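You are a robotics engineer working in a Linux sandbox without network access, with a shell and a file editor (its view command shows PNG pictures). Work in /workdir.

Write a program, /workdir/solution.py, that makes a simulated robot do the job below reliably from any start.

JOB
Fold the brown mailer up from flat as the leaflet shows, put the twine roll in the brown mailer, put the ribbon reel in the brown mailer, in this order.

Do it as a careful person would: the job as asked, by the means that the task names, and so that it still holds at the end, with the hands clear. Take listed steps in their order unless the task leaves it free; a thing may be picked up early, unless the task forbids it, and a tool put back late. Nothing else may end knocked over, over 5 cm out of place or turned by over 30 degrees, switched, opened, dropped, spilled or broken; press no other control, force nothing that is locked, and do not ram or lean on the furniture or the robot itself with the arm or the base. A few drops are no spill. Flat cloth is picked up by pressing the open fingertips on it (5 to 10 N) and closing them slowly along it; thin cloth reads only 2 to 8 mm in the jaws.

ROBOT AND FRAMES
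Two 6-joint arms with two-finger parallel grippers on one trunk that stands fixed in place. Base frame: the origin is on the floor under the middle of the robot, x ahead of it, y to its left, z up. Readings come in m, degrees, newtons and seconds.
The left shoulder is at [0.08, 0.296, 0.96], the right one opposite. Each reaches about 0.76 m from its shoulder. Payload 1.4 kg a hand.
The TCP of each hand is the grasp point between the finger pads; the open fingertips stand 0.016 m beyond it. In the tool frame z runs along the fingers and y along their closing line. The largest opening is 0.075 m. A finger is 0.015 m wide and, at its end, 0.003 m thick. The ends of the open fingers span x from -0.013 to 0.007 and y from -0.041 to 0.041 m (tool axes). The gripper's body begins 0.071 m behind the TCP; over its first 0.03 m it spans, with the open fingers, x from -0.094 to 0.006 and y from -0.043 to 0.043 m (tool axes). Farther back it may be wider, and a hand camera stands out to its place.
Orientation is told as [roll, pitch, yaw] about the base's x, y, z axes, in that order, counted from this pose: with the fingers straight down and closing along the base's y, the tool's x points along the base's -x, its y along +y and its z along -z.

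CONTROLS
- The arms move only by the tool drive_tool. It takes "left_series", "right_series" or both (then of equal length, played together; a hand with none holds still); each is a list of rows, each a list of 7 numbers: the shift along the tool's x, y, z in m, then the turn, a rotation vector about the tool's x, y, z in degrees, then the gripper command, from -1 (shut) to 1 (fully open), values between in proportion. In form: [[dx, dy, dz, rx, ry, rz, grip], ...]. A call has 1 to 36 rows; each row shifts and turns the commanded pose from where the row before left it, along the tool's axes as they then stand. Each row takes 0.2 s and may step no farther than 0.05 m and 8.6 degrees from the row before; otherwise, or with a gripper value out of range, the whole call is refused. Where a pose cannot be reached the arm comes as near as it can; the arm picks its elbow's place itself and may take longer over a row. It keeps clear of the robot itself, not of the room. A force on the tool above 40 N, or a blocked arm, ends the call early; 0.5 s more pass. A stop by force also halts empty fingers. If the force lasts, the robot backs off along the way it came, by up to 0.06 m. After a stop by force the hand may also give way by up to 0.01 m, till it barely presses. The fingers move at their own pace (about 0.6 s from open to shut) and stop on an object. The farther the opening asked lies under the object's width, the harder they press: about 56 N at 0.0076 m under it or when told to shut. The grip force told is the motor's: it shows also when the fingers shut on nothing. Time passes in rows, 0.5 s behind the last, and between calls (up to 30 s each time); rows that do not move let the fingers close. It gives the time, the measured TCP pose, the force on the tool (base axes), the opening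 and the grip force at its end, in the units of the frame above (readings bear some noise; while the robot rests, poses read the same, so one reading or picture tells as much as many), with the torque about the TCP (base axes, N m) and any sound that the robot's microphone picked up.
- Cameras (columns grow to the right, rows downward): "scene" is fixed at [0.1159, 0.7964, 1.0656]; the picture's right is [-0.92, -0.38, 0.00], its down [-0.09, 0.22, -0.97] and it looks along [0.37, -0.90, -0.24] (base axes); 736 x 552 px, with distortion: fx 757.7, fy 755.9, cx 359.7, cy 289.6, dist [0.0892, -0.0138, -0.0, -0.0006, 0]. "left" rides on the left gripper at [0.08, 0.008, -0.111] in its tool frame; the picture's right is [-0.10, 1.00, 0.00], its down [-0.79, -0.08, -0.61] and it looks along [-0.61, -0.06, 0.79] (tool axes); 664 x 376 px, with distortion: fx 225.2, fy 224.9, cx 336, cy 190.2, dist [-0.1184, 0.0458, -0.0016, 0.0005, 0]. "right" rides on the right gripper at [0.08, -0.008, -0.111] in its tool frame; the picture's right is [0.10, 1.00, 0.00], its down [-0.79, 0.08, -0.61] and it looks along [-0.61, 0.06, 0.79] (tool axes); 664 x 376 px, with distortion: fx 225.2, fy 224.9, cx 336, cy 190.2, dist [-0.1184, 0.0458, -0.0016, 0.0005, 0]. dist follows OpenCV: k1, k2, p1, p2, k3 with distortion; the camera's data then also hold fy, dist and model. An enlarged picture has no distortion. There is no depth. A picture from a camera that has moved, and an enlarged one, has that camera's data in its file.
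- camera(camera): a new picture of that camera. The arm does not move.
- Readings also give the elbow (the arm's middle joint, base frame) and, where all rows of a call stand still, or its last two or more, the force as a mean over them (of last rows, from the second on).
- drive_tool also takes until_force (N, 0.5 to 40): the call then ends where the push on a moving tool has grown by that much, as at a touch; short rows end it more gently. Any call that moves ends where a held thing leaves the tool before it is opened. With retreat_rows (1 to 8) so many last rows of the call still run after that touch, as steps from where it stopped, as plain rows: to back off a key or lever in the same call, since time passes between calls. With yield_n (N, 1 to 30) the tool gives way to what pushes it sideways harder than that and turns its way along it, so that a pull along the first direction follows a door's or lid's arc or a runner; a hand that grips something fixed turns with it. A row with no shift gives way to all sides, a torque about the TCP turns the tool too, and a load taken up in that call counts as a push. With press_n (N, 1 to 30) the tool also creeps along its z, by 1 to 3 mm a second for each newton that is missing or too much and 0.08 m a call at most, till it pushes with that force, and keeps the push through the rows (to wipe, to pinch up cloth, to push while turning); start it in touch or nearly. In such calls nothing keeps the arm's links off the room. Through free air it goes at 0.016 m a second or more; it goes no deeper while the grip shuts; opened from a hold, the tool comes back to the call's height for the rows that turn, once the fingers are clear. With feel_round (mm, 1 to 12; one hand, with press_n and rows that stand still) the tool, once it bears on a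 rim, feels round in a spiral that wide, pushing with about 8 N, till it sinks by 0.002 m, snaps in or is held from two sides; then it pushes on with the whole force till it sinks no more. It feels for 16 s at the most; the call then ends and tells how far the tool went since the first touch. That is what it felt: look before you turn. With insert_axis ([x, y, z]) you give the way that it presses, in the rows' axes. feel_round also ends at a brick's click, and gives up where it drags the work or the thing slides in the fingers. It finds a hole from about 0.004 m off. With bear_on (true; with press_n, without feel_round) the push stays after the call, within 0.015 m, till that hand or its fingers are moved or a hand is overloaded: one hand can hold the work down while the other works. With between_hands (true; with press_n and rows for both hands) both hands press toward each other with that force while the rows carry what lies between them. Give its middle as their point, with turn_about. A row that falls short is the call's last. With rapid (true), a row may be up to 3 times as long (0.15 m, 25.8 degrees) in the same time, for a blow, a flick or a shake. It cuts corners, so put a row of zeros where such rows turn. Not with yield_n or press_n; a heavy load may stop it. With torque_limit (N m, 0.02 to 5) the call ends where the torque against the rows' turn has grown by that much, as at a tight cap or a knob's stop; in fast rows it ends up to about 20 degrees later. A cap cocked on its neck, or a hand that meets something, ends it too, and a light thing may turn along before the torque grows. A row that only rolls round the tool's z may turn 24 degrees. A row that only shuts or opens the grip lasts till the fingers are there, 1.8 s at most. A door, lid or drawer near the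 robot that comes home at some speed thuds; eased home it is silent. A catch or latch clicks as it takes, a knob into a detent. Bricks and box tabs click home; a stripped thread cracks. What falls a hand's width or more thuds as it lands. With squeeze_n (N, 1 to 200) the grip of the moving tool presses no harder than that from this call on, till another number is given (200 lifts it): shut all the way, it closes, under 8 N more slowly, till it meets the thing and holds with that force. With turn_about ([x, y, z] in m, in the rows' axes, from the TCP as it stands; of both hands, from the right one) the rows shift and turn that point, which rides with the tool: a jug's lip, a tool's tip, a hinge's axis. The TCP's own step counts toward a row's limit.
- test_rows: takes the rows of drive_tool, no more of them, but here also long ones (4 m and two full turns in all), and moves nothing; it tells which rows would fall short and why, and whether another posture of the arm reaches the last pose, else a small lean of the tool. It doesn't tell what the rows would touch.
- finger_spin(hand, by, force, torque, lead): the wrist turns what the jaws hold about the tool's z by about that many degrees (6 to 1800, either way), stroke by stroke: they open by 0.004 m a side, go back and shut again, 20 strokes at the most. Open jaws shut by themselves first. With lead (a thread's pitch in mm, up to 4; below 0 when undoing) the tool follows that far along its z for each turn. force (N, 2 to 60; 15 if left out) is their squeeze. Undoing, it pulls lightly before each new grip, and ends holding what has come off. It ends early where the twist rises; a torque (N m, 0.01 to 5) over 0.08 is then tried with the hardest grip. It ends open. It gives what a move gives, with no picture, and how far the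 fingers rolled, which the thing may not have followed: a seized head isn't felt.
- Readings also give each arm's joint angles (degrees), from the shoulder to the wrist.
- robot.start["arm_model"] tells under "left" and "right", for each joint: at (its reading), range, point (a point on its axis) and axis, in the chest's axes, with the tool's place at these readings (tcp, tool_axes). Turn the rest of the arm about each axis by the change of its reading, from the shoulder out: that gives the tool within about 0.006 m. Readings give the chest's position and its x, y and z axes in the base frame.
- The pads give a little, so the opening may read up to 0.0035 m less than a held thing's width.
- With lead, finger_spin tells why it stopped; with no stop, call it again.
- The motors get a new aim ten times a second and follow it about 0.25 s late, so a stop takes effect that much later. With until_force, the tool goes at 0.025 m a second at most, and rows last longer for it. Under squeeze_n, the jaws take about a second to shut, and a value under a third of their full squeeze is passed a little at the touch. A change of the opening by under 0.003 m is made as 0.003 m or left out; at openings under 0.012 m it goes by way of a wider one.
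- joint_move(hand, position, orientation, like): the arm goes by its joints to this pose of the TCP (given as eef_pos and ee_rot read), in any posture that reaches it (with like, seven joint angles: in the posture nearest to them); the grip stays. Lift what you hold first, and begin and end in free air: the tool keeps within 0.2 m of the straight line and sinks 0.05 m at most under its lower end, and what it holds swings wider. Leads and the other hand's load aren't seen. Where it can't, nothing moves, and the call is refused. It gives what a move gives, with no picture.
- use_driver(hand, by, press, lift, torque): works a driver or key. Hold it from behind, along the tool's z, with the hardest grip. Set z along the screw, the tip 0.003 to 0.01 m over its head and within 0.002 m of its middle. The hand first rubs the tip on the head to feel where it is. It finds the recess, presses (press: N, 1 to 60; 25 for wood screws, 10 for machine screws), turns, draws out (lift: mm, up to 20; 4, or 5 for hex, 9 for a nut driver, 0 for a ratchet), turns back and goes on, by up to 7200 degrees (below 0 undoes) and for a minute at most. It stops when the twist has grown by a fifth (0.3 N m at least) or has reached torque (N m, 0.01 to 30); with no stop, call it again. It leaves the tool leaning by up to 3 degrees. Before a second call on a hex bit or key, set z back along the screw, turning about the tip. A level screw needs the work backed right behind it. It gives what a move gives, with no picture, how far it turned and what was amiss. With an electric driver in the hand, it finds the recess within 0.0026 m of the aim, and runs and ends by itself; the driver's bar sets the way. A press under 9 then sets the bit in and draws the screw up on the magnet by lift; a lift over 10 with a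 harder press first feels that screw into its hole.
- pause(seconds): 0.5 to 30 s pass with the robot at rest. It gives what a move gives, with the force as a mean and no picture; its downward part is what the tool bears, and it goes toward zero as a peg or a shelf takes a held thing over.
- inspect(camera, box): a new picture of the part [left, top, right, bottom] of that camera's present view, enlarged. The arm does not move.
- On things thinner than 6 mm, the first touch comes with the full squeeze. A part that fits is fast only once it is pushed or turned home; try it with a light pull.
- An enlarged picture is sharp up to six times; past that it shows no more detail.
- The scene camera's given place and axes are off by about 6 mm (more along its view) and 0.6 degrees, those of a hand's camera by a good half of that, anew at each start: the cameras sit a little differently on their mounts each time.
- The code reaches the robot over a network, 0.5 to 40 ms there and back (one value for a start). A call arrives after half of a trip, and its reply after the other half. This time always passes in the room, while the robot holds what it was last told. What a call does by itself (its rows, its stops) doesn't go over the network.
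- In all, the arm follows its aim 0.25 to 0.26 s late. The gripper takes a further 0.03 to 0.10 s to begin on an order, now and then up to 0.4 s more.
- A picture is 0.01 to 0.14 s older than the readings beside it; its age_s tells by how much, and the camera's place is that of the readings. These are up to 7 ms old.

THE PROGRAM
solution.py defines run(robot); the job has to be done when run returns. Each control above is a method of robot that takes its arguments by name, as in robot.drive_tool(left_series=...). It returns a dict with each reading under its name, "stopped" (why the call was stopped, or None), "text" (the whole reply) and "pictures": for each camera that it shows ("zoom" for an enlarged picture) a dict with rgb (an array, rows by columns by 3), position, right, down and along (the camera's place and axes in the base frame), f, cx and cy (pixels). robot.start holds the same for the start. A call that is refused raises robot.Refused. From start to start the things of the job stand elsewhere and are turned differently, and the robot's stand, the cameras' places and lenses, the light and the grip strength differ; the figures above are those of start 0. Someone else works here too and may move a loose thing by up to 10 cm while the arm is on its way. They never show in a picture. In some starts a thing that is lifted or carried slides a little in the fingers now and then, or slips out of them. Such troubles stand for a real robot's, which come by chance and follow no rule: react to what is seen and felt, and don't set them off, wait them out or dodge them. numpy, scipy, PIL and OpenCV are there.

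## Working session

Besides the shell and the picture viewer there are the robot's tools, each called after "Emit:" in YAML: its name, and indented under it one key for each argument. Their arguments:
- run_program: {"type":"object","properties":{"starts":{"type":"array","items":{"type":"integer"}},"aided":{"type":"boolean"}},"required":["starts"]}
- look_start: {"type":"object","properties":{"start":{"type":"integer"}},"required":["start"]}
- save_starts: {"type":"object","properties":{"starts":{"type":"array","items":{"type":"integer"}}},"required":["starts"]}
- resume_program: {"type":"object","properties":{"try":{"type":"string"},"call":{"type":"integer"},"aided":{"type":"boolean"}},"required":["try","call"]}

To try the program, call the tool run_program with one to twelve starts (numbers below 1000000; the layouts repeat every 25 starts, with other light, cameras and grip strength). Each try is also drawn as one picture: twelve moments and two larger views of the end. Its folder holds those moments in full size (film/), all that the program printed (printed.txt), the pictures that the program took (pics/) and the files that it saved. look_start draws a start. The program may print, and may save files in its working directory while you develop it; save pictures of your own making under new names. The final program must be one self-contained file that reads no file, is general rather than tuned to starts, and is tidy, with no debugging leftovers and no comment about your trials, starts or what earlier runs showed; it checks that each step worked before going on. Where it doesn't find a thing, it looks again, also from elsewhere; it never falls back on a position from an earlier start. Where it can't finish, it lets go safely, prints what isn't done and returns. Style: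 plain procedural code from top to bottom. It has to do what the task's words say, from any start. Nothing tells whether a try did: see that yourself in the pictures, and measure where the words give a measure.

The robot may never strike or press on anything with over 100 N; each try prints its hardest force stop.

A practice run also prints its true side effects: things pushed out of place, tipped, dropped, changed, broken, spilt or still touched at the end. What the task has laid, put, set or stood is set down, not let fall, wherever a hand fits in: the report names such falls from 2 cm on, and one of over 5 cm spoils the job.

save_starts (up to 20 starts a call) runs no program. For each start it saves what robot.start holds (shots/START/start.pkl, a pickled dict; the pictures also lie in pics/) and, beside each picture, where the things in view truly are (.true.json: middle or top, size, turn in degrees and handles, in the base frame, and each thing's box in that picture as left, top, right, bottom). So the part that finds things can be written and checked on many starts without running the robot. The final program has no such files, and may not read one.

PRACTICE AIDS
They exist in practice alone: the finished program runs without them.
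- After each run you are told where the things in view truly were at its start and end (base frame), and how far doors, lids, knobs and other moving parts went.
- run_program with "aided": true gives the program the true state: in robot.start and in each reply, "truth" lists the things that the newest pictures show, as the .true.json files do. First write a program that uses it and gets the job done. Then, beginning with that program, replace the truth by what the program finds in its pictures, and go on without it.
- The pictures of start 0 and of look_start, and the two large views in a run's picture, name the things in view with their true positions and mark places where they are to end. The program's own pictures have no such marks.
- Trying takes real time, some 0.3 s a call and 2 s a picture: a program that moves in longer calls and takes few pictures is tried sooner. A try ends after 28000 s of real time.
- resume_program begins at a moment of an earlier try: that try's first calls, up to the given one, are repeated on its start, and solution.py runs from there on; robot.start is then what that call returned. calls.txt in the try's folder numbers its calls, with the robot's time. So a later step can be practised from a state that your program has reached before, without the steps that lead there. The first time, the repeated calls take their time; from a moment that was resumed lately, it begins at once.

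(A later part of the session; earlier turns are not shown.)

```bash
cd /workdir && cat src/d_side.py; diff src_057/d_side.py src/d_side.py
```

```text
# ---------------------------------------------------------------- the ears

def look_at_side(h, *guesses):
    hover(h, h + ' outer', (-15 * SIDE[h], -75, 95), stance(0, 0, 25, h == 'left'), *guesses)


def fold_ear(h, ear):
    """Push the front or back ear well round with a fingertip from the side, so that it rests square to its wall."""
    F, s = frame('floor'), SIDE[h]
    end, goal, R = (1, 157, stance(0, 50 * s, 40)) if ear == 'back' else (-1, 149, stance(0, 48 * s, 12))

    def point(a, force=0.):
        push = force * (0.3 + a / 110) * A(-end * cos(a), s * sin(a), 0)
        return aim(h, F, (end * (54 - 36 * sin(a)), -s * (85 + 36 * cos(a)), 24), R, push=push)

    approach(h, aim(h, F, (end * 88 + 5, -s * 171, 64), R, opening=0), 0.81)
    go(h, aim(h, F, (end * 88 + 5, -s * 121, 24), R), step=0.015)
    go(h, *[point(a, 1) for a in (0, 30, 60, 90, 110, 128)], step=0.008)
    rep('  ear 128', h, F)  # DEV
    order = goal - 8
    for _ in range(3):
        go(h, point(order, 1), step=0.006, still=1)
        x, y, _ = tip_place(h, F)
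        short = goal - np.degrees(np.arctan2(54 - end * x, -s * y - 85))
        rep(f'  ear {order:.0f} short {short:.0f}', h, F)  # DEV
        if short < 2:
            break
        order += min(short, 10)
    wait(10)
    go(h, *[point(a) for a in (130, 105, 80, 55)], step=0.008)
    go(h, aim(h, F, (end * 30, -s * 165, 55), R))
    S['folds'][f'{h} {ear} ear'] = 92
    rep(f'{h} {ear} ear', h, F)  # DEV


def fold_ears(h):
    hold(OTHER[h], frame('floor'), (-4, 34 * SIDE[h]), stance(0, -17 * SIDE[h], 33))
    look_at_side(h)
    fold_ear(h, 'back')
    fold_ear(h, 'front')


def straighten_front(h):
    """Push the front wall, which the ears have drawn outward, past upright again and ease off."""
    F, s = frame('floor'), SIDE[h]
    R = stance(0, 55 * s, 8)
    go(h, aim(h, F, (-90, -s * 150, 55), R), aim(h, F, (-90, -s * 72, 34), R), step=0.02)
    go(h, aim(h, F, (-55, -s * 72, 34), R, push=(2.5, 0, 0)), step=0.008, still=1)
    rep('  upright', h, F)  # DEV
    go(h, aim(h, F, (-82, -s * 72, 34), R), step=0.004)
    go(h, aim(h, F, (-90, -s * 150, 70), R))
    S['folds']['front'] = 82
    rep('straight', h, F)  # DEV


def clamp_ear(h):
    """Pinch a back ear, swing the back wall upright by it, and pin the mailer through the ear's lower edge."""
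    def point(wall, off, opening, force=0.):
        R = stance(0, 0, wall - 47)
        place = A(51.5 + 20.5 * cos(wall) - 33.5 * sin(wall), -85 * SIDE[h], 1.5 + 20.5 * sin(wall) + 33.5 * cos(wall))
        return aim(h, frame('floor'), place - off * R[:, 2], R, (1, 0, 16), opening, (0, 0, -force))

    for _ in range(3):
        look_at_side(h)
        start = np.clip(S['seen']['back'], 66, 80)
        approach(h, point(start, 70, 44))
        go(h, point(start, 0, 44), step=0.012, still=1)
        rep('  around', h, frame('floor'), (1, 0, 16))  # DEV
        go(h, point(start, 0, 10), step=0.003)
        go(h, point(start, 0, 0), squeeze_n=200, still=3)
        rep(f'  on ear w{width(h):.1f}', h, frame('floor'), (1, 0, 16))  # DEV
        if 1 < width(h) < 5:
            go(h, *[point(wall, 0, 0, 2) for wall in np.linspace(start, 90, 5)[1:]], step=0.005, turn=3, still=1)
            rep('  swung', h, frame('floor'), (1, 0, 16))  # DEV
            pin(h, point(90, 0, 0, 14), point(90, 0, 0), point(90, 0, 34), point(90, 70, 34))
            rep(f'clamp w{width(h):.1f}', h, frame('floor'), (1, 0, 16))  # DEV
            S['folds']['back'] = 86
            return
        go(h, point(start, 0, 44), point(start, 70, 44))
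    raise Stuck(f'the {h} back ear is not caught')


def clamp_ears(h):
    """While the back wall is held upright, pinch both ears of one end lightly and slide down them, which draws the
    front wall upright too. Then pin the mailer through them. Ears of a leaning wall stand too high for the tabs."""
    R = stance(0, 0, 42)

    def point(x, z, opening, force=0., off=0):
        return aim(h, frame('floor'), A(x, -84 * SIDE[h], z) - off * R[:, 2], R, (1, 0, 16), opening, (0, 0, -force))

    for _ in range(3):
        look_at_side(h)
        approach(h, point(8, 13, 40, off=80))
        go(h, point(8, 13, 40), step=0.012, still=1)
        fine('  around', h, frame('floor'), (1, 0, 16))  # DEV
        go(h, point(8, 13, 10), step=0.003)
        go(h, point(8, 13, 0), squeeze_n=6, still=3)
        fine(f'  on ears w{width(h):.1f}', h, frame('floor'), (1, 0, 16))  # DEV
        for x, z, force in ((9, 7, 3), (11, 4, 6), (11, 3, 10)):
            if 1 < width(h) < 5:
                go(h, point(x, z, 0, force), step=0.008, still=1)
                fine(f'  ears {z} w{width(h):.1f}', h, frame('floor'), (1, 0, 16))  # DEV
        set_grip(h, 0, squeeze_n=200, still=2)
        if 1 < width(h) < 5:
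            pin(h, point(11, 3, 0, 17), point(11, 4, 0), point(11, 6, 34), point(11, 6, 34, off=90))
            fine(f'clamp ears w{width(h):.1f}', h, frame('floor'), (1, 0, 16))  # DEV
            S['folds'].update(front=89, back=89)
            return
        go(h, point(8, 13, 40), point(8, 13, 40, off=80), step=0.012)
    raise Stuck(f'the {h} ears are not caught')


# ---------------------------------------------------------------- the side walls

LEAN = 33


def side_point(h, y, z, tilt, opening, *push):
    """The waypoint that brings the tip of the outer finger to a place beside a side wall."""
    flip = h == 'left'
    return aim(h, frame(h + ' outer'), (-7 * SIDE[h], y, z), stance(0, tilt, LEAN, flip),
               (1, (2 * flip - 1) * opening / 2, 16), opening, (0, *push) if push else None)


def outer_tip(h):
    """Where the tip of the outer finger is, across the side wall's crease and above the table."""
    return tip_place(h, frame(h + ' outer'), (1, -SIDE[h] * width(h) / 2, 16))[1:]


def side_way(h, *points):
    for args in points:
        go(h, side_point(h, *args), step=0.006, turn=4)
        rep(f'  {args[:2]} w{width(h):.0f} {outer_tip(h).round()}')  # DEV


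def roll_top(h):
    """Slide the jaws over the inner wall and the wall's narrow top, and bend the crease behind that."""
    F, flip, along = frame(h + ' outer'), h == 'left', -10 * SIDE[h]
    approach(h, side_point(h, -130, 50, 52, 36), 0.82)
    go(h, side_point(h, -127, 14, 52, 36), still=1)
    go(h, side_point(h, -122, 6, 52, 36), step=0.004, still=1)
    z = 6 + np.clip(6 - outer_tip(h)[1], -3, 3) * 0.7
    side_way(h, (-101, z, 52, 36), (-96, 24, 52, 36, 0, 0.7), (-76, 32, 50, 30, 0.6, 0.6))

    def point(outer, tilt, opening, depth, force):
        crease = A(along, -53.1 * cos(outer), 1.5 + 53.1 * sin(outer))
        place = crease - depth * A(0, -sin(tilt), cos(tilt)) - 1.5 * A(0, cos(tilt), sin(tilt))
        tip = 1, -SIDE[h] * max(opening, 3) / 2, 16
        return aim(h, F, place, stance(0, tilt, LEAN, flip), tip, opening, force * A(0, sin(outer), cos(outer)))

    def depth_now():
        p = tip_place(h, F, (1, -SIDE[h] * (width(h) / 2 - 1.5), 16))
        return 53.1 - np.hypot(p[1], p[2] - 1.5)

    depth = 4
    for opening in (24, 14, 14):
        go(h, point(32, 50, opening, depth, 1), step=0.006, still=1)
        rep(f'  deep w{width(h):.1f} d{depth_now():.1f} x{depth:.1f}')  # DEV
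        depth += np.clip(0.8 * (2 - depth_now()), -4, 4) * (opening < 20)
    go(h, point(32, 50, 0, depth, 0), squeeze_n=18, still=2)
    rep(f'  clamped w{width(h):.1f} d{depth_now():.1f}', h, F, (1, 0, 16))  # DEV
    for outer, tilt, force in ((22, 48, 2), (10, 45, 5), (6, 32, 6), (5, 18, 7), (4, 4, 7), (3, -8, 7), (3, -16, 7)):
        go(h, point(outer, tilt, 0, 2, -force), step=0.008, turn=4)
        rep(f'  roll {outer} {tilt} w{width(h):.1f}', h, F, (1, 0, 16))  # DEV
    wait(4)
    go(h, point(5, -8, 0, 0, -1), point(25, -8, 0, 0, 1), point(42, -8, 0, 0, 1.5), step=0.008, still=3)
    rep(f'  lifted w{width(h):.1f}', h, F, (1, 0, 16))  # DEV
    go(h, point(28, 0, 0, 0, 0), step=0.008)
    go(h, aim(h, F, (along, -47, 38), stance(0, 0, LEAN, flip), (1, 0, 16), 34), step=0.008, still=1)
    go(h, aim(h, F, (2 * along, -47, 100), stance(0, 0, LEAN, flip), (1, 0, 16), 34), step=0.02)
    S['folds'].update(side_state(h, 14, 52, 15))
    rep('top', h, F)  # DEV


def wall_grip(h, z, opening, force=0.):
    """The waypoint of jaws that stand astride a side wall. Higher up they stand farther from the lid."""
    along = -SIDE[h] * (7 + 0.4 * max(z - 25, 0))
    return aim(h, frame(h + ' outer'), (along, 3.5, z), stance(0, 0, LEAN, h == 'left'), (1, 0, 16), opening,
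               (0, 0, -force))


def shut_wall(h):
    """Squeeze a doubled wall shut, and tell how wide it is then. Its tab drags on the floor, so the jaws let up
    now and then."""
    for _ in range(6):
        for squeeze in (12, 25, 45):
            go(h, wall_grip(h, 22, 0), step=0.005, still=3, squeeze_n=squeeze)
            fine(f'  shut {squeeze} w{width(h):.1f}', h, frame(h + ' outer'), (1, 0, 16))  # DEV
            if width(h) < 11.5:
                return width(h)
        set_grip(h, width(h) + 6, still=2)
        fine(f'  let up w{width(h):.1f}')  # DEV
    return 9


def stroke_down(h, opening):
    """Close a doubled wall just far enough for its tab to stand over the slot, and let the jaws slide down it."""
    clicks = S['clicks']
    set_grip(h, 18, still=2)
    fine(f'  opened w{width(h):.1f}')  # DEV
    go(h, wall_grip(h, 32, 18), step=0.005, still=1)
    fine('  up', h, frame(h + ' outer'), (1, 0, 16))  # DEV
    set_grip(h, opening, squeeze_n=200, still=3)
    fine(f'  gap {opening:.1f} w{width(h):.1f}')  # DEV
    go(h, wall_grip(h, 10, opening, 4), step=0.007, still=1)
    fine(f'  slid w{width(h):.1f}', h, frame(h + ' outer'), (1, 0, 16))  # DEV
    return S['clicks'] > clicks


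def close_side(h):
    """Lift the outer wall with one finger, turn the inner wall in with the other, and draw its tab home."""
    clicks, z = S['clicks'], np.clip(S['seen'][h + ' outer'] / 3, 5, 12)
    go(h, side_point(h, -85, 62, 50, 75), side_point(h, -70, 22, 50, 75), still=1)
    side_way(h, (-62, z, 50, 75), (-50, z, 50, 75), (-44, 17, 50, 75, 0.5, 0.5), (-36, 28, 53, 75, 1.2, 1),
             (-22, 37, 58, 75, 2.3, 1))
    extra = np.zeros(2)
    for z, tilt, opening, inward, down in ((39, 58, 75, 2.2, 0), (38, 56, 52, 2, 0), (37, 38, 44, 1.4, 0.5),
                                           (36, 19, 35, 0.9, 1.3), (34, 0, 27, 0.6, 2), (25, 0, 26, 0.6, 3.5)):
        side_way(h, (-2, z, tilt, opening, inward + extra[0], extra[1] - down))
        extra += np.clip(0.12 * (A(-2, z) - outer_tip(h)), -0.6, 0.6)
    shut = shut_wall(h)
    for gap in (0.7, 0.1, 1.3, -0.5):
        if S['clicks'] == clicks:
            stroke_down(h, shut + gap)
    go(h, wall_grip(h, 16, 32), still=2)
    go(h, wall_grip(h, 25, 32), wall_grip(h, 90, 32), step=0.015)
    rep(f'closed {S["clicks"] - clicks}')  # DEV


def seat(h):
    """Lay the closed fingers across the top of a side wall and press its tab down into the slot."""
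    F, R = frame(h + ' outer'), stance(0, 55, 28, h == 'left')

    def point(z, force=0.):
        return aim(h, F, (-8 * SIDE[h], 19, z), R, (1, 0, 16), 0, (0, 0, -force))

    go(h, point(90), point(66), still=1)
    go(h, point(54, 2), step=0.005)
    rep('  on top', h, F, (1, 0, 16))  # DEV
    for force in (8, 16):
        go(h, point(53, force), step=0.01, still=2)
        rep(f'  seat {force}', h, F, (1, 0, 16))  # DEV
    go(h, point(54), step=0.012)
    go(h, point(90))


def side_state(h, outer, top, inner):
    return {h + ' outer': outer, h + ' top': top, h + ' inner': inner}


def fold_side(h):
    look_at_side(h)
    roll_top(h)
    for _ in range(2):
        look_at_side(h)
        close_side(h)
        S['folds'].update(side_state(h, 90, 85, 95))
        look_at_side(h, side_state(h, 53, 45, 65), side_state(h, 14, 52, 20))
        if S['seen'][h + ' outer'] > 75:
            seat(h)
            rep('seated')  # DEV
            return
        adopt(h + ' outer', h + ' top', h + ' inner')
    raise Stuck(f'the tab of the {h} wall is not in its slot')


def clamp_wall(h):
    """Pinch a finished side wall, which keeps its ears in place, and pin the mailer through it."""
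    go(h, wall_grip(h, 90, 34))
    go(h, wall_grip(h, 25, 34), wall_grip(h, 14, 34), step=0.015, still=1)
    go(h, wall_grip(h, 14, 0), squeeze_n=40, still=3)
    pin(h, wall_grip(h, 12, 0, 18), wall_grip(h, 14, 0), wall_grip(h, 14, 32), wall_grip(h, 90, 32))
    rep(f'clamp wall w{width(h):.1f}', h, frame(h + ' outer'))  # DEV


def fold_ends():
    """Both ends: the ears in, the outer walls up, the inner walls rolled over them."""
    fold_ears('right')
    retire('right')
    unpin('left')
    fold_ears('left')
    straighten_front('left')
    mark('ears')  # DEV
    clamp_ear('left')
    unpin('right')
    clamp_ears('right')
    unpin('left')
    mark('clamped')  # DEV
    fold_side('left')
    clamp_wall('left')
    unpin('right')
    mark('left')  # DEV
    fold_side('right')
    retire('right')
    unpin('left')
    mark('right')  # DEV
75c75
<             go(h, *[point(wall, 0, 0, 2) for wall in np.linspace(start, 89, 5)[1:]], step=0.005, turn=3, still=1)
---
>             go(h, *[point(wall, 0, 0, 2) for wall in np.linspace(start, 90, 5)[1:]], step=0.005, turn=3, still=1)
77c77
<             pin(h, point(89, 0, 0, 18), point(89, 0, 0), point(89, 0, 34), point(89, 70, 34))
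---
>             pin(h, point(90, 0, 0, 14), point(90, 0, 0), point(90, 0, 34), point(90, 70, 34))
84a85,114
> def clamp_ears(h):
>     """While the back wall is held upright, pinch both ears of one end lightly and slide down them, which draws the
>     front wall upright too. Then pin the mailer through them. Ears of a leaning wall stand too high for the tabs."""
>     R = stance(0, 0, 42)
> 
>     def point(x, z, opening, force=0., off=0):
>         return aim(h, frame('floor'), A(x, -84 * SIDE[h], z) - off * R[:, 2], R, (1, 0, 16), opening, (0, 0, -force))
> 
>     for _ in range(3):
>         look_at_side(h)
>         approach(h, point(8, 13, 40, off=80))
>         go(h, point(8, 13, 40), step=0.012, still=1)
>         fine('  around', h, frame('floor'), (1, 0, 16))  # DEV
>         go(h, point(8, 13, 10), step=0.003)
>         go(h, point(8, 13, 0), squeeze_n=6, still=3)
>         fine(f'  on ears w{width(h):.1f}', h, frame('floor'), (1, 0, 16))  # DEV
>         for x, z, force in ((9, 7, 3), (11, 4, 6), (11, 3, 10)):
>             if 1 < width(h) < 5:
>                 go(h, point(x, z, 0, force), step=0.008, still=1)
>                 fine(f'  ears {z} w{width(h):.1f}', h, frame('floor'), (1, 0, 16))  # DEV
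>         set_grip(h, 0, squeeze_n=200, still=2)
>         if 1 < width(h) < 5:
>             pin(h, point(11, 3, 0, 17), point(11, 4, 0), point(11, 6, 34), point(11, 6, 34, off=90))
>             fine(f'clamp ears w{width(h):.1f}', h, frame('floor'), (1, 0, 16))  # DEV
>             S['folds'].update(front=89, back=89)
>             return
>         go(h, point(8, 13, 40), point(8, 13, 40, off=80), step=0.012)
>     raise Stuck(f'the {h} ears are not caught')
> 
> 
154,155c184,199
< def stroke_down(h):
<     """Shut the jaws on a doubled wall and let them slide down it, which draws its tab into the slot."""
---
> def shut_wall(h):
>     """Squeeze a doubled wall shut, and tell how wide it is then. Its tab drags on the floor, so the jaws let up
>     now and then."""
>     for _ in range(6):
>         for squeeze in (12, 25, 45):
>             go(h, wall_grip(h, 22, 0), step=0.005, still=3, squeeze_n=squeeze)
>             fine(f'  shut {squeeze} w{width(h):.1f}', h, frame(h + ' outer'), (1, 0, 16))  # DEV
>             if width(h) < 11.5:
>                 return width(h)
>         set_grip(h, width(h) + 6, still=2)
>         fine(f'  let up w{width(h):.1f}')  # DEV
>     return 9
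> 
> 
> def stroke_down(h, opening):
>     """Close a doubled wall just far enough for its tab to stand over the slot, and let the jaws slide down it."""
157,166c201,208
<     go(h, wall_grip(h, 24, 0, 3), step=0.005, still=4, squeeze_n=12)
<     for squeeze in (12, 25, 45):
<         if squeeze > 12 and width(h) > 11.5:
<             set_grip(h, 0, still=3, squeeze_n=squeeze)
<         rep(f'  shut {squeeze} w{width(h):.1f}', h, frame(h + ' outer'), (1, 0, 16))  # DEV
<     for force in (9, 15, 20):
<         if S['clicks'] == clicks:
<             go(h, wall_grip(h, 12, 0, force), step=0.01, still=2, squeeze_n=7)
<             rep(f'  down {force} w{width(h):.1f}', h, frame(h + ' outer'), (1, 0, 16))  # DEV
<     go(h, wall_grip(h, 12, 0), step=0.012, still=1)
---
>     set_grip(h, 18, still=2)
>     fine(f'  opened w{width(h):.1f}')  # DEV
>     go(h, wall_grip(h, 32, 18), step=0.005, still=1)
>     fine('  up', h, frame(h + ' outer'), (1, 0, 16))  # DEV
>     set_grip(h, opening, squeeze_n=200, still=3)
>     fine(f'  gap {opening:.1f} w{width(h):.1f}')  # DEV
>     go(h, wall_grip(h, 10, opening, 4), step=0.007, still=1)
>     fine(f'  slid w{width(h):.1f}', h, frame(h + ' outer'), (1, 0, 16))  # DEV
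181,187c223,226
<     for attempt in range(3):
<         if attempt:
<             go(h, wall_grip(h, 12, 20), still=2)
<             go(h, wall_grip(h, 27, 20), step=0.005, still=1)
<             rep('  again', h, frame(h + ' outer'), (1, 0, 16))  # DEV
<         if stroke_down(h) or S['clicks'] > clicks:
<             break
---
>     shut = shut_wall(h)
>     for gap in (0.7, 0.1, 1.3, -0.5):
>         if S['clicks'] == clicks:
>             stroke_down(h, shut + gap)
249,251c288
<     mark('clamped')  # DEV
<     fold_side('right')
<     clamp_wall('right')
---
>     clamp_ears('right')
253c290
<     mark('right')  # DEV
---
>     mark('clamped')  # DEV
255c292
<     retire('left')
---
>     clamp_wall('left')
257a295,298
>     fold_side('right')
>     retire('right')
>     unpin('left')
>     mark('right')  # DEV
```

```bash
cd /workdir && cat src/e_job.py src/x_dbg.py; cat tmp/e_o1.py
```

```text
# ---------------------------------------------------------------- carrying the two things

CARRY = {'twine roll': dict(hand='left', height=24, lean=40, place=(8, 36), entry=14),
         'ribbon reel': dict(hand='right', height=11, lean=31, place=(-6, -27), entry=8)}
PAD = (-4, 0, 10)


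def carry_point(name, F, place, lean, opening=None):
    """The waypoint at which the middle of the thing's foot is at this place."""
    return aim(CARRY[name]['hand'], F, A(*place) + A(0, 0, CARRY[name]['height']), stance(0, 0, lean), PAD, opening)


def above(lean):
    return A(-60 * sin(lean), 0, 60 + 60 * cos(lean))


def carry_margin(name, place, lean):
    R = stance(0, 0, lean)
    return margin(CARRY[name]['hand'], on_table(place), [((0, 0, 10), R), (above(lean) + A(0, 0, 20), R)])


def best_lean(name, *places):
    return max((0, 15, 30, 42), key=lambda a: min(12, *[carry_margin(name, p, a) for p in places]) - abs(a - 15) / 10)


def holding(name):
    return 35 < width(CARRY[name]['hand']) < 62


def sight(name, lean):
    """Look at a thing from above, or search for it. Tells how far it stands from where it was thought to be."""
    h, before = CARRY[name]['hand'], S['at'][name]
    approach(h, carry_point(name, on_table(before), above(lean), lean, 75), 0.83)
    score, S['at'][name] = spot(prepare(look(h)), name, before)
    print('sight', name, round(score, 2), S['at'][name] * 1000, titem(name))  # DEV
    if score > 0.7:
        return np.linalg.norm(S['at'][name] - before)
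    retire(h)
    if not find_thing(name):
        raise Stuck(f'the {name} is not found')
    return np.inf


def pick(name, lean):
    """One try at taking a thing into the fingers, with a last look just before they go round it."""
    h = CARRY[name]['hand']
    if sight(name, lean) > 0.02:
        return False
    F = on_table(S['at'][name])
    go(h, carry_point(name, F, (-8, 0, 45), lean))
    score, place = spot(prepare(look(h)), name, S['at'][name])
    print('  low', round(score, 2), place * 1000, titem(name))  # DEV
    if score > 0.7 and np.linalg.norm(place - S['at'][name]) > 0.008:
        S['at'][name] = place
        return False
    if go(h, carry_point(name, F, (0, 0, 0), lean), step=0.012, still=1):
        set_grip(h, 0, squeeze_n=15, still=4)
        rep(f'gripped {name} w{width(h):.1f} {titem(name)}', h, F, PAD)  # DEV
        if holding(name):
            return True
    release(name, lean)
    return False


def release(name, lean):
    """Open the fingers and lift them off, noting the place between them as the thing's."""
    h = CARRY[name]['hand']
    x, y, z = tip_place(h, on_table((0, 0)), PAD)
    S['at'][name] = A(x, y) / 1000
    set_grip(h, 75, still=3)
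    go(h, carry_point(name, on_table(S['at'][name]), (-8, 0, max(z, 55)), lean), step=0.015)


def set_aside(name, place):
    h = CARRY[name]['hand']
    for _ in range(8):
        lean = best_lean(name, S['at'][name], place)
        if not pick(name, lean):
            continue
        F = on_table(place)
        if go(h, carry_point(name, on_table(S['at'][name]), (0, 0, 17), lean), carry_point(name, F, (0, 0, 17), lean),
              step=0.02):
            go(h, carry_point(name, F, (0, 0, -2), lean), step=0.006, still=1)
        release(name, lean)
        sight(name, lean)
        if np.linalg.norm(S['at'][name] - place) < 0.015:
            return retire(h)
    raise Stuck(f'the {name} could not be set aside')


def make_room(now, *later):
    """Set aside whichever thing stands within the first outlines, if possible where the later ones miss it too."""
    near, back, right, left = S['edges']
    gaps = [distance_to(area(shapes)) for shapes in (now, *later)]
    x, y = GRID[..., 0], GRID[..., 1]
    for name, other in zip(THINGS, list(THINGS)[::-1]):
        if gaps[0][cell(S['at'][name])] > 0.04:
            continue
        free = (x > near + 0.05) & (x < back - 0.03) & (y > right + 0.05) & (y < left - 0.05)
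        free &= (distance_to(S['leaflet']) > 0.06) & (np.linalg.norm(GRID - S['at'][other], axis=2) > 0.13)
        cost = np.linalg.norm(GRID - S['at'][name], axis=2) + 100 * np.maximum(0.05 - gaps[0], 0)
        cost += sum(0.3 * (gap < 0.048) + 5 * np.maximum(0.056 - gap, 0) for gap in gaps)
        for place in GRID[free][np.argsort(cost[free])][:3000:5]:
            if max(carry_margin(name, place, lean) for lean in (15, 30)) > 8:
                break
        print('aside', name, S['at'][name], place, [round(float(g[cell(place)]), 3) for g in gaps])  # DEV
        if np.linalg.norm(place - S['at'][name]) > 0.02:
            set_aside(name, place)


def seen_inside(pic, name):
    """Whether the thing shows through the top of the mailer: the reel by its white flange, the twine roll by its
    green label or by its bright top with the reddish core."""
    R, t = S['X']
    rim = A(*[(u, v, 54) for u in np.linspace(-76, 76, 7) for v in (-43, 0, 43)]) / 1000 @ R.T + t
    opening = cv2.fillConvexPoly(np.zeros(pic['rgb'].shape[:2], np.uint8), cv2.convexHull(pixels(pic, rim)), 1, shift=3)
    opening = (opening > 0) & (pic['robot'] < 0.5)
    keep(pic)  # DEV
    if name == 'twine roll':
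        radius, height, _ = THINGS[name]
        tops = A(*[(u, v, 1000 * (height + THICK)) for u in range(-56, 57, 2) for v in range(-28, 29, 2)]) / 1000 @ R.T + t
        rings = tops[:, None] + radius * A(0.12, 0.5, 0.75, 1.2)[:, None, None, None] * RING
        q = project(pic, rings.reshape(-1, 3)).reshape(*rings.shape[:3], 2)
        red, light = sample(pic['red'], q), np.log(sample(pic['light'], q) + 3)
        core, edge = ramp(red[0].mean(1)[:, None] - red[1], 0.01, 0.04), ramp(light[2] - light[3], 0.03, 0.15)
        print('inside top', np.max(core.mean(1) * edge.mean(1)).round(2))  # DEV
        if np.max(core.mean(1) * edge.mean(1)) > 0.75:
            return True
        colour = pic['red'] < -0.1
    else:
        colour = (np.abs(pic['red']) < 0.09) & (pic['yellow'] < 0.2) & (pic['light'] > 1.3 * np.median(pic['light'][opening]))
    colour = cv2.morphologyEx((colour & opening).astype(np.uint8), cv2.MORPH_OPEN, np.ones((3, 3)))
    print('inside', name, colour.sum(), opening.sum())  # DEV
    return colour.sum() > 0.005 * opening.sum() > 0


def is_inside(name):
    """Look into the mailer from the front, and from its sides if need be."""
    h = CARRY[name]['hand']
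    for y in (0, 50, -50):
        approach(h, aim(h, frame('floor'), (-40, y, 140), stance(0, 0, 30), opening=75))
        if seen_inside(look(h), name):
            return True
    return False


def put_in(name):
    """Carry a thing low to the mailer's side, lift it over the wall and set it down on the floor."""
    h, lean, (x, y), entry = (CARRY[name][key] for key in ('hand', 'lean', 'place', 'entry'))
    beside = -190 * SIDE[h]
    for _ in range(8):
        look_at_side(h)
        F = frame('floor')
        if carry_margin(name, S['at'][name], lean) < 3:
            set_aside(name, (F[1] + F[0] @ A(10, 1.2 * beside, 0) / 1000)[:2])
        if not (pick(name, lean) or carry_margin(name, S['at'][name], lean) > 3 and pick(name, lean)):
            continue
        carried = go(h, carry_point(name, on_table(S['at'][name]), (0, 0, 17), lean),
                     carry_point(name, F, (x - entry, beside, 17), lean), step=0.025)
        carried = carried and go(h, carry_point(name, F, (x - entry, beside, 72), lean),
                                 carry_point(name, F, (x - entry, y, 72), lean), step=0.02, still=1)
        rep(f'over box w{width(h):.1f} {titem(name)}', h, F, PAD)  # DEV
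        if carried and holding(name):
            if go(h, carry_point(name, F, (x - entry / 2, y, 30), lean), carry_point(name, F, (x, y, 10), lean), step=0.01):
                go(h, carry_point(name, F, (x, y, 1), lean), step=0.004, still=1)
            rep(f'set down w{width(h):.1f} {titem(name)}', h, F, PAD)  # DEV
            set_grip(h, 2000 * THINGS[name][0] + 8, still=3)
            go(h, carry_point(name, F, (x - entry, y, 45), lean), carry_point(name, F, (x - entry - 10, y, 85), lean),
               step=0.012)
            rep(f'put {titem(name)}')  # DEV
        else:
            release(name, lean)
        if abs(tip_place(h, F)[1]) < 130 and is_inside(name):
            return retire(h)
    raise Stuck(f'the {name} does not stay in the fingers')


# ---------------------------------------------------------------- the job

def patch(X, u, v0, v1):
    """A rectangle on the table in the axes of the mailer at X, in mm."""
    return A((-u, v0, 0), (u, v0, 0), (u, v1, 0), (-u, v1, 0)) / 1000 @ X[0].T + X[1]


def sweep(X, goal, folds):
    """What the mailer and the hand that draws it pass over."""
    return [shape for pose in [X] + route(X, goal) for shape in footprint(pose, folds) + [patch(pose, 100, -135, -50)]]


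def get_ready():
    """Calibrate, find the things, and choose where the mailer is to lie: first crosswise, then facing the robot."""
    for h in HANDS:
        jump(h, *home(h))
    if not any(calibrate() for _ in range(3)):
        raise Stuck('the flat mailer is not seen well enough')
    tX()  # DEV
    pics = []
    for h in HANDS:
        pics += [overview(h, *view) for view in OVERVIEWS[:2]]
        retire(h)
    for name in THINGS:
        if not find_thing(name, pics):
            raise Stuck(f'the {name} is not found')
    survey(pics)
    near, back, right, left = S['edges']
    x = min(np.clip(near + 0.15, 0.39, 0.46), max(back - 0.225, 0.38))
    if abs(yaw_of(S['X'])) < 90:
        S['crosswise'], S['front hand'] = flat_pose(x, min(0.02, left - 0.38), 0), 'right'
    else:
        S['crosswise'], S['front hand'] = flat_pose(x, max(-0.02, right + 0.28), 180), 'left'
    S['facing'] = flat_pose(max(x, 0.42), np.clip((right + left) / 2, -0.02, 0.02), -90)
    print('edges', np.round(S['edges'], 3), S['X'][1], round(yaw_of(S['X'])), S['crosswise'][1], S['facing'][1])  # DEV


def fold_mailer():
    crosswise, facing, h = S['crosswise'], S['facing'], S['front hand']
    for_walls = [patch(crosswise, 120, -240, 430)] + footprint(crosswise, {})
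    for_walls += sweep(crosswise, facing, {'front': 80, 'back': 70})
    for_sides = [patch(facing, 330, -140, 110), patch(facing, 150, 0, 400), patch(facing, 700, -400, -55)]

    make_room([shape for X in [S['X']] + route(S['X'], crosswise) for shape in footprint(X, {})], for_walls, for_sides)
    mark('room')  # DEV
    slide_to(crosswise)
    for hand in HANDS:
        retire(hand)
    make_room(for_walls, for_sides)
    mark('station')  # DEV
    raise_front(h)
    mark('front')  # DEV
    raise_back(OTHER[h])
    mark('back')  # DEV
    move_mailer([h], facing)
    make_room(for_sides)
    mark('turned')  # DEV

    for h in ('right', 'left'):
        retire(OTHER[h])
        set_ajar(h, h + ' inner', (-12 * SIDE[h], 25, h == 'left'), 13)
    mark('ajar')  # DEV
    fold_ends()


def let_go():
    for h in HANDS:
        if h not in S['pins']:
            retire(h)
    for h in list(S['pins']):
        unpin(h)


def run(robot):
    setup(robot)
    S['robot'] = Count(robot)  # DEV
    to_do = ['fold the mailer'] + [f'put the {name} in the mailer' for name in THINGS]
    try:
        get_ready()
        mark('ready')  # DEV
        fold_mailer()
        to_do.pop(0)
        for name in THINGS:
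            put_in(name)
            to_do.pop(0)
            mark(name[:5])  # DEV
        print('The mailer is folded, with the twine roll and the ribbon reel in it.')
    except (Stuck, robot.Refused) as why:
        let_go()
        print(f'Stopped, because {why}. Not done: {", ".join(to_do)}.')

import pickle, os, time
np.set_printoptions(precision=2,suppress=True,linewidth=170)
def bright(pic,k=1):
    im=pic['rgb'].astype(float); g=np.log(0.45)/np.log(max(im.mean(),10)/255); im=(255*(im/255)**min(g,1)).astype(np.uint8)
    return cv2.resize(im[:,:,::-1],None,fx=k,fy=k)
def draw(pic,X=None,ang={},k=1,edges=True):
    im=bright(pic,k)
    if 'robot' in pic:
        cs,_=cv2.findContours(cv2.resize(pic['robot'],None,fx=k,fy=k).astype(np.uint8),cv2.RETR_LIST,cv2.CHAIN_APPROX_NONE); cv2.drawContours(im,cs,-1,(0,200,0),1)
    if X is None: return im
    T=panels(X,ang)
    for n,p in BLANK.items():
        R,t=T[n]
        for l in p['loops']:
            l=(l[:,None]+(np.roll(l,-1,0)-l)[:,None]*np.arange(6)[None,:,None]/6).reshape(-1,3)
            P=l@R.T+t; ok=in_view(pic,P,-30); q=np.round(((project(pic,P)+.5)*k-.5)*8).astype(np.int32)
            for i in range(len(q)):
                if ok[i] and ok[i-1]: cv2.line(im,tuple(map(int,q[i])),tuple(map(int,q[i-1])),(255,255,0),1,cv2.LINE_AA,3)
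    if edges:
        for e in find_edges(pic,T,3)[1]: cv2.circle(im,(int((e[0]+.5)*k),int((e[1]+.5)*k)),1,(0,0,255),-1)
    return im
def mont(ims,cols=3,w=640,labels=None,path='/workdir/tmp/m1.png'):
    ims=[cv2.resize(i,(w,int(i.shape[0]*w/i.shape[1])),interpolation=cv2.INTER_AREA) for i in ims]; h=max(i.shape[0] for i in ims)
    out=np.zeros((h*((len(ims)+cols-1)//cols),w*cols,3),np.uint8)
    for k,i in enumerate(ims):
        if labels: cv2.putText(i,str(labels[k]),(4,16),0,.55,(0,255,255),2)
        out[k//cols*h:k//cols*h+i.shape[0],k%cols*w:k%cols*w+w]=i
    cv2.imwrite(path,out)
class Fake:
    def __init__(s,start): s.start=start
def shot(s):
    import json,glob
    st=pickle.load(open(f'/workdir/shots/{s}/start.pkl','rb')); setup(Fake(st)); T={}
    for f in glob.glob(f'/workdir/shots/{s}/pics/*.true.json'):
        for t in json.load(open(f))['things']: T[t['name']]=t
    return st,T
SH={'front':'F','back':'B','lid':'lid','tuck':'tuck'}
TN={'front':'front wall','back':'back wall','lid':'lid','tuck':'tuck flap'}
for _h in HANDS:
    for _a,_b,_c in (('front ear','front ear','fe'),('back ear','back ear','be'),('wing','lid wing','w'),('outer','outer wall','o'),('top','wall top','t'),('inner','inner wall','i')):
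        TN[_h+' '+_a]=_h+' '+_b; SH[_h+' '+_a]=_h[0]+_c
def truth():
    T={t['name']:t for t in (S['last'].get('truth') or [])}
    if S.get('truth'): T={t['name']:t for t in S['truth']}; S['last']['truth']=S['truth']; S['truth']=None
    return T
def tfolds():
    T=truth(); return {k:T['brown mailer '+n]['now'] for k,n in TN.items() if 'brown mailer '+n in T}
def tX():
    m=truth().get('brown mailer')
    if not m: return None
    R,t=flat_pose(*m['centre'][:2],m['yaw'])
    if 'gauge' not in S: Q=S['X'][0]@R.T; S['gauge']=(Q,S['X'][1]-Q@t)
    Q,d=S['gauge']; return Q@R,Q@t+d
def rep(tag,h=None,F=None,tip=(-4,0,16)):
    f=tfolds(); P=S.setdefault('shown',{}); s=' '.join(f'{SH[k]}{v:.0f}' for k,v in f.items() if abs(v-P.get(k,0))>1.4); P.update({k:v for k,v in f.items() if abs(v-P.get(k,0))>1.4}); e=ms=''
    if h: F=F or S['X']; e=f" {h[0]}:{np.round(tip_place(h,F,tip)).astype(int).tolist()} f{np.round(F[0].T@S['last'][h+'_ft_force']).astype(int).tolist()}".replace(', ',',')
    X=tX()
    if X:
        m=truth()['brown mailer']; d=np.round(S['X'][0].T@(X[1]-S['X'][1])*1000+[0,0,(m['centre'][2]-.7415)*1000]).astype(int); dy=wrap(yaw_of(X)-yaw_of(S['X']))
        if np.abs(d).max()>1 or abs(dy)>1.2 or m['tilt']: ms=f"M{d.tolist()} y{dy:.0f} t{m['tilt']}".replace(', ',',')
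    if ms==S.get('ms'): ms=''
    else: S['ms']=ms
    snd=[l[:80] for l in S['last']['text'].split('\n') if 'sound' in l or 'heard' in l]
    print(tag,'|',s,'|',ms,e,*snd)
def keep(pic):
    S['n']=S.get('n',0)+1
    pickle.dump((dict({k:v for k,v in pic.items() if k not in ('red','yellow','light','warm','card','robot')}),tX(),tfolds(),{k:S[k] for k in ('arm','offset','mount','cast','X','folds')}),open(f"v{S['n']:03d}.pkl",'wb'))
def cheat(cam):
    pic=look(cam); S['folds'].update(tfolds()); X=tX()
    F=fit([pic],X,S['folds'],{k:2 for k,v in S['folds'].items() if v>3},(4,4,1,.3,.3,2),(6,4,3,3))
    S['X']=flat_pose(*F['X'][1][:2],yaw_of(F['X'])); keep(pic)
    print('  seen',cam,S['X'][1][:2]*1000,round(yaw_of(S['X']),1),'vs truth',(F['X'][1]-X[1])*1000,round(wrap(yaw_of(F['X'])-yaw_of(X)),1),F['hits'],round(F['share'],2))
class Count:
    def __init__(s,r,n=0): s.r=r; s.n=n; s.start=r.start; s.Refused=r.Refused
    def __getattr__(s,k):
        def f(**kw):
            out=getattr(s.r,k)(**kw); s.n+=1; return out
        return f
def mark(name):
    print('== MARK',name,'call',S['robot'].n,'t',S['last']['time_s'])
    pickle.dump(({k:v for k,v in S.items() if k not in ('robot','truth')},S['robot'].n),open(f'{name}.pkl','wb'))
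def restore(robot,run,name):
    import glob
    D,n=pickle.load(open(glob.glob(f'/workdir/runs/{run}*/{name}.pkl')[0],'rb')); S.update(D); S['robot']=Count(robot,n)

def titem(name):
    t=truth().get(name)
    if not t or 'gauge' not in S: return ''
    Q,d=S['gauge']; return f"true{np.round((Q@A(*t['centre'])+d-[0,0,TABLE])*1000).astype(int).tolist()} tilt{t.get('tilt')}"
def told(pic,F):
    keep(pic); X=tX(); f=tfolds()
    e=f"d{np.round(F['X'][0].T@(F['X'][1]-X[1])*1000).astype(int).tolist()} y{wrap(yaw_of(F['X'])-yaw_of(X)):.1f}".replace(', ',',') if X else ''
    print(f"  SEE{S['n']}",pic['camera'],np.round(F['X'][1][:2]*1000).astype(int).tolist(),round(yaw_of(F['X'])),e,F['hits'],round(F['share'],2),' '.join(f"{SH[k]}{F['folds'][k]:.0f}"+(f"/{f[k]:.0f}" if k in f and abs(f[k]-F['folds'][k])>2.5 else '') for k in F['doubt']))
import builtins,sys
def print(*a,**k):
    if os.environ.get('OFFLINE') or os.getcwd()=='/workdir': return builtins.print(*a,**k)
    with open('log.txt','a') as f: builtins.print(*a,**k,file=f)
    if str(a[0]).startswith(('Stopped','The mailer')): builtins.print(*a,**k)
def fine(tag,h=None,F=None,tip=(-4,0,16)):
    f=tfolds(); P=S.setdefault('fine',{}); S.setdefault('shown',{}).update(f)
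    ch={k:v for k,v in f.items() if abs(v-P.get(k,0))>0.55 and k not in ('lid','tuck') and not k.endswith('wing')}; P.update(ch)
    rep(tag+' '+' '.join(f'{SH[k]}{v:.1f}' for k,v in ch.items()),h,F,tip)

def overfold(h, flap, along, R, start):
    F = frame(flap)
    go(h, *[wall_point(h, F, along, R, a) for a in (*np.arange(start, 135, 15), 140)],
       wall_point(h, F, along, R, 142, 1.5), step=0.008)
    fine('  over', h, F)
    base = wall_point(h, F, along, R, 142, 1.5)
    normal = A(0, sin(142), cos(142)); place = A(along, -40 * cos(142), 1.5 + 40 * sin(142)) - 3 * normal
    for f in (12, 17, 22, 27):
        go(h, aim(h, F, place, R, push=f * A(0, 0.4, -0.92)), step=0.012, still=3)
        fine(f'  force {f} F={tfolds().get("front")}', h, F)
    wait(25); fine(f'  waited F={tfolds().get("front")}', h, F)
    go(h, base, step=0.012)
    go(h, *[wall_point(h, F, along, R, a, max(0, (a - 90) / 60)) for a in range(135, 60, -10)], step=0.008)
    go(h, aim(h, F, (along, -70, 60), R))
    fine(f'raised F={tfolds().get("front")}', h, F)
    wait(10); fine(f'later F={tfolds().get("front")}', h, F)
    raise Stuck('test')
```

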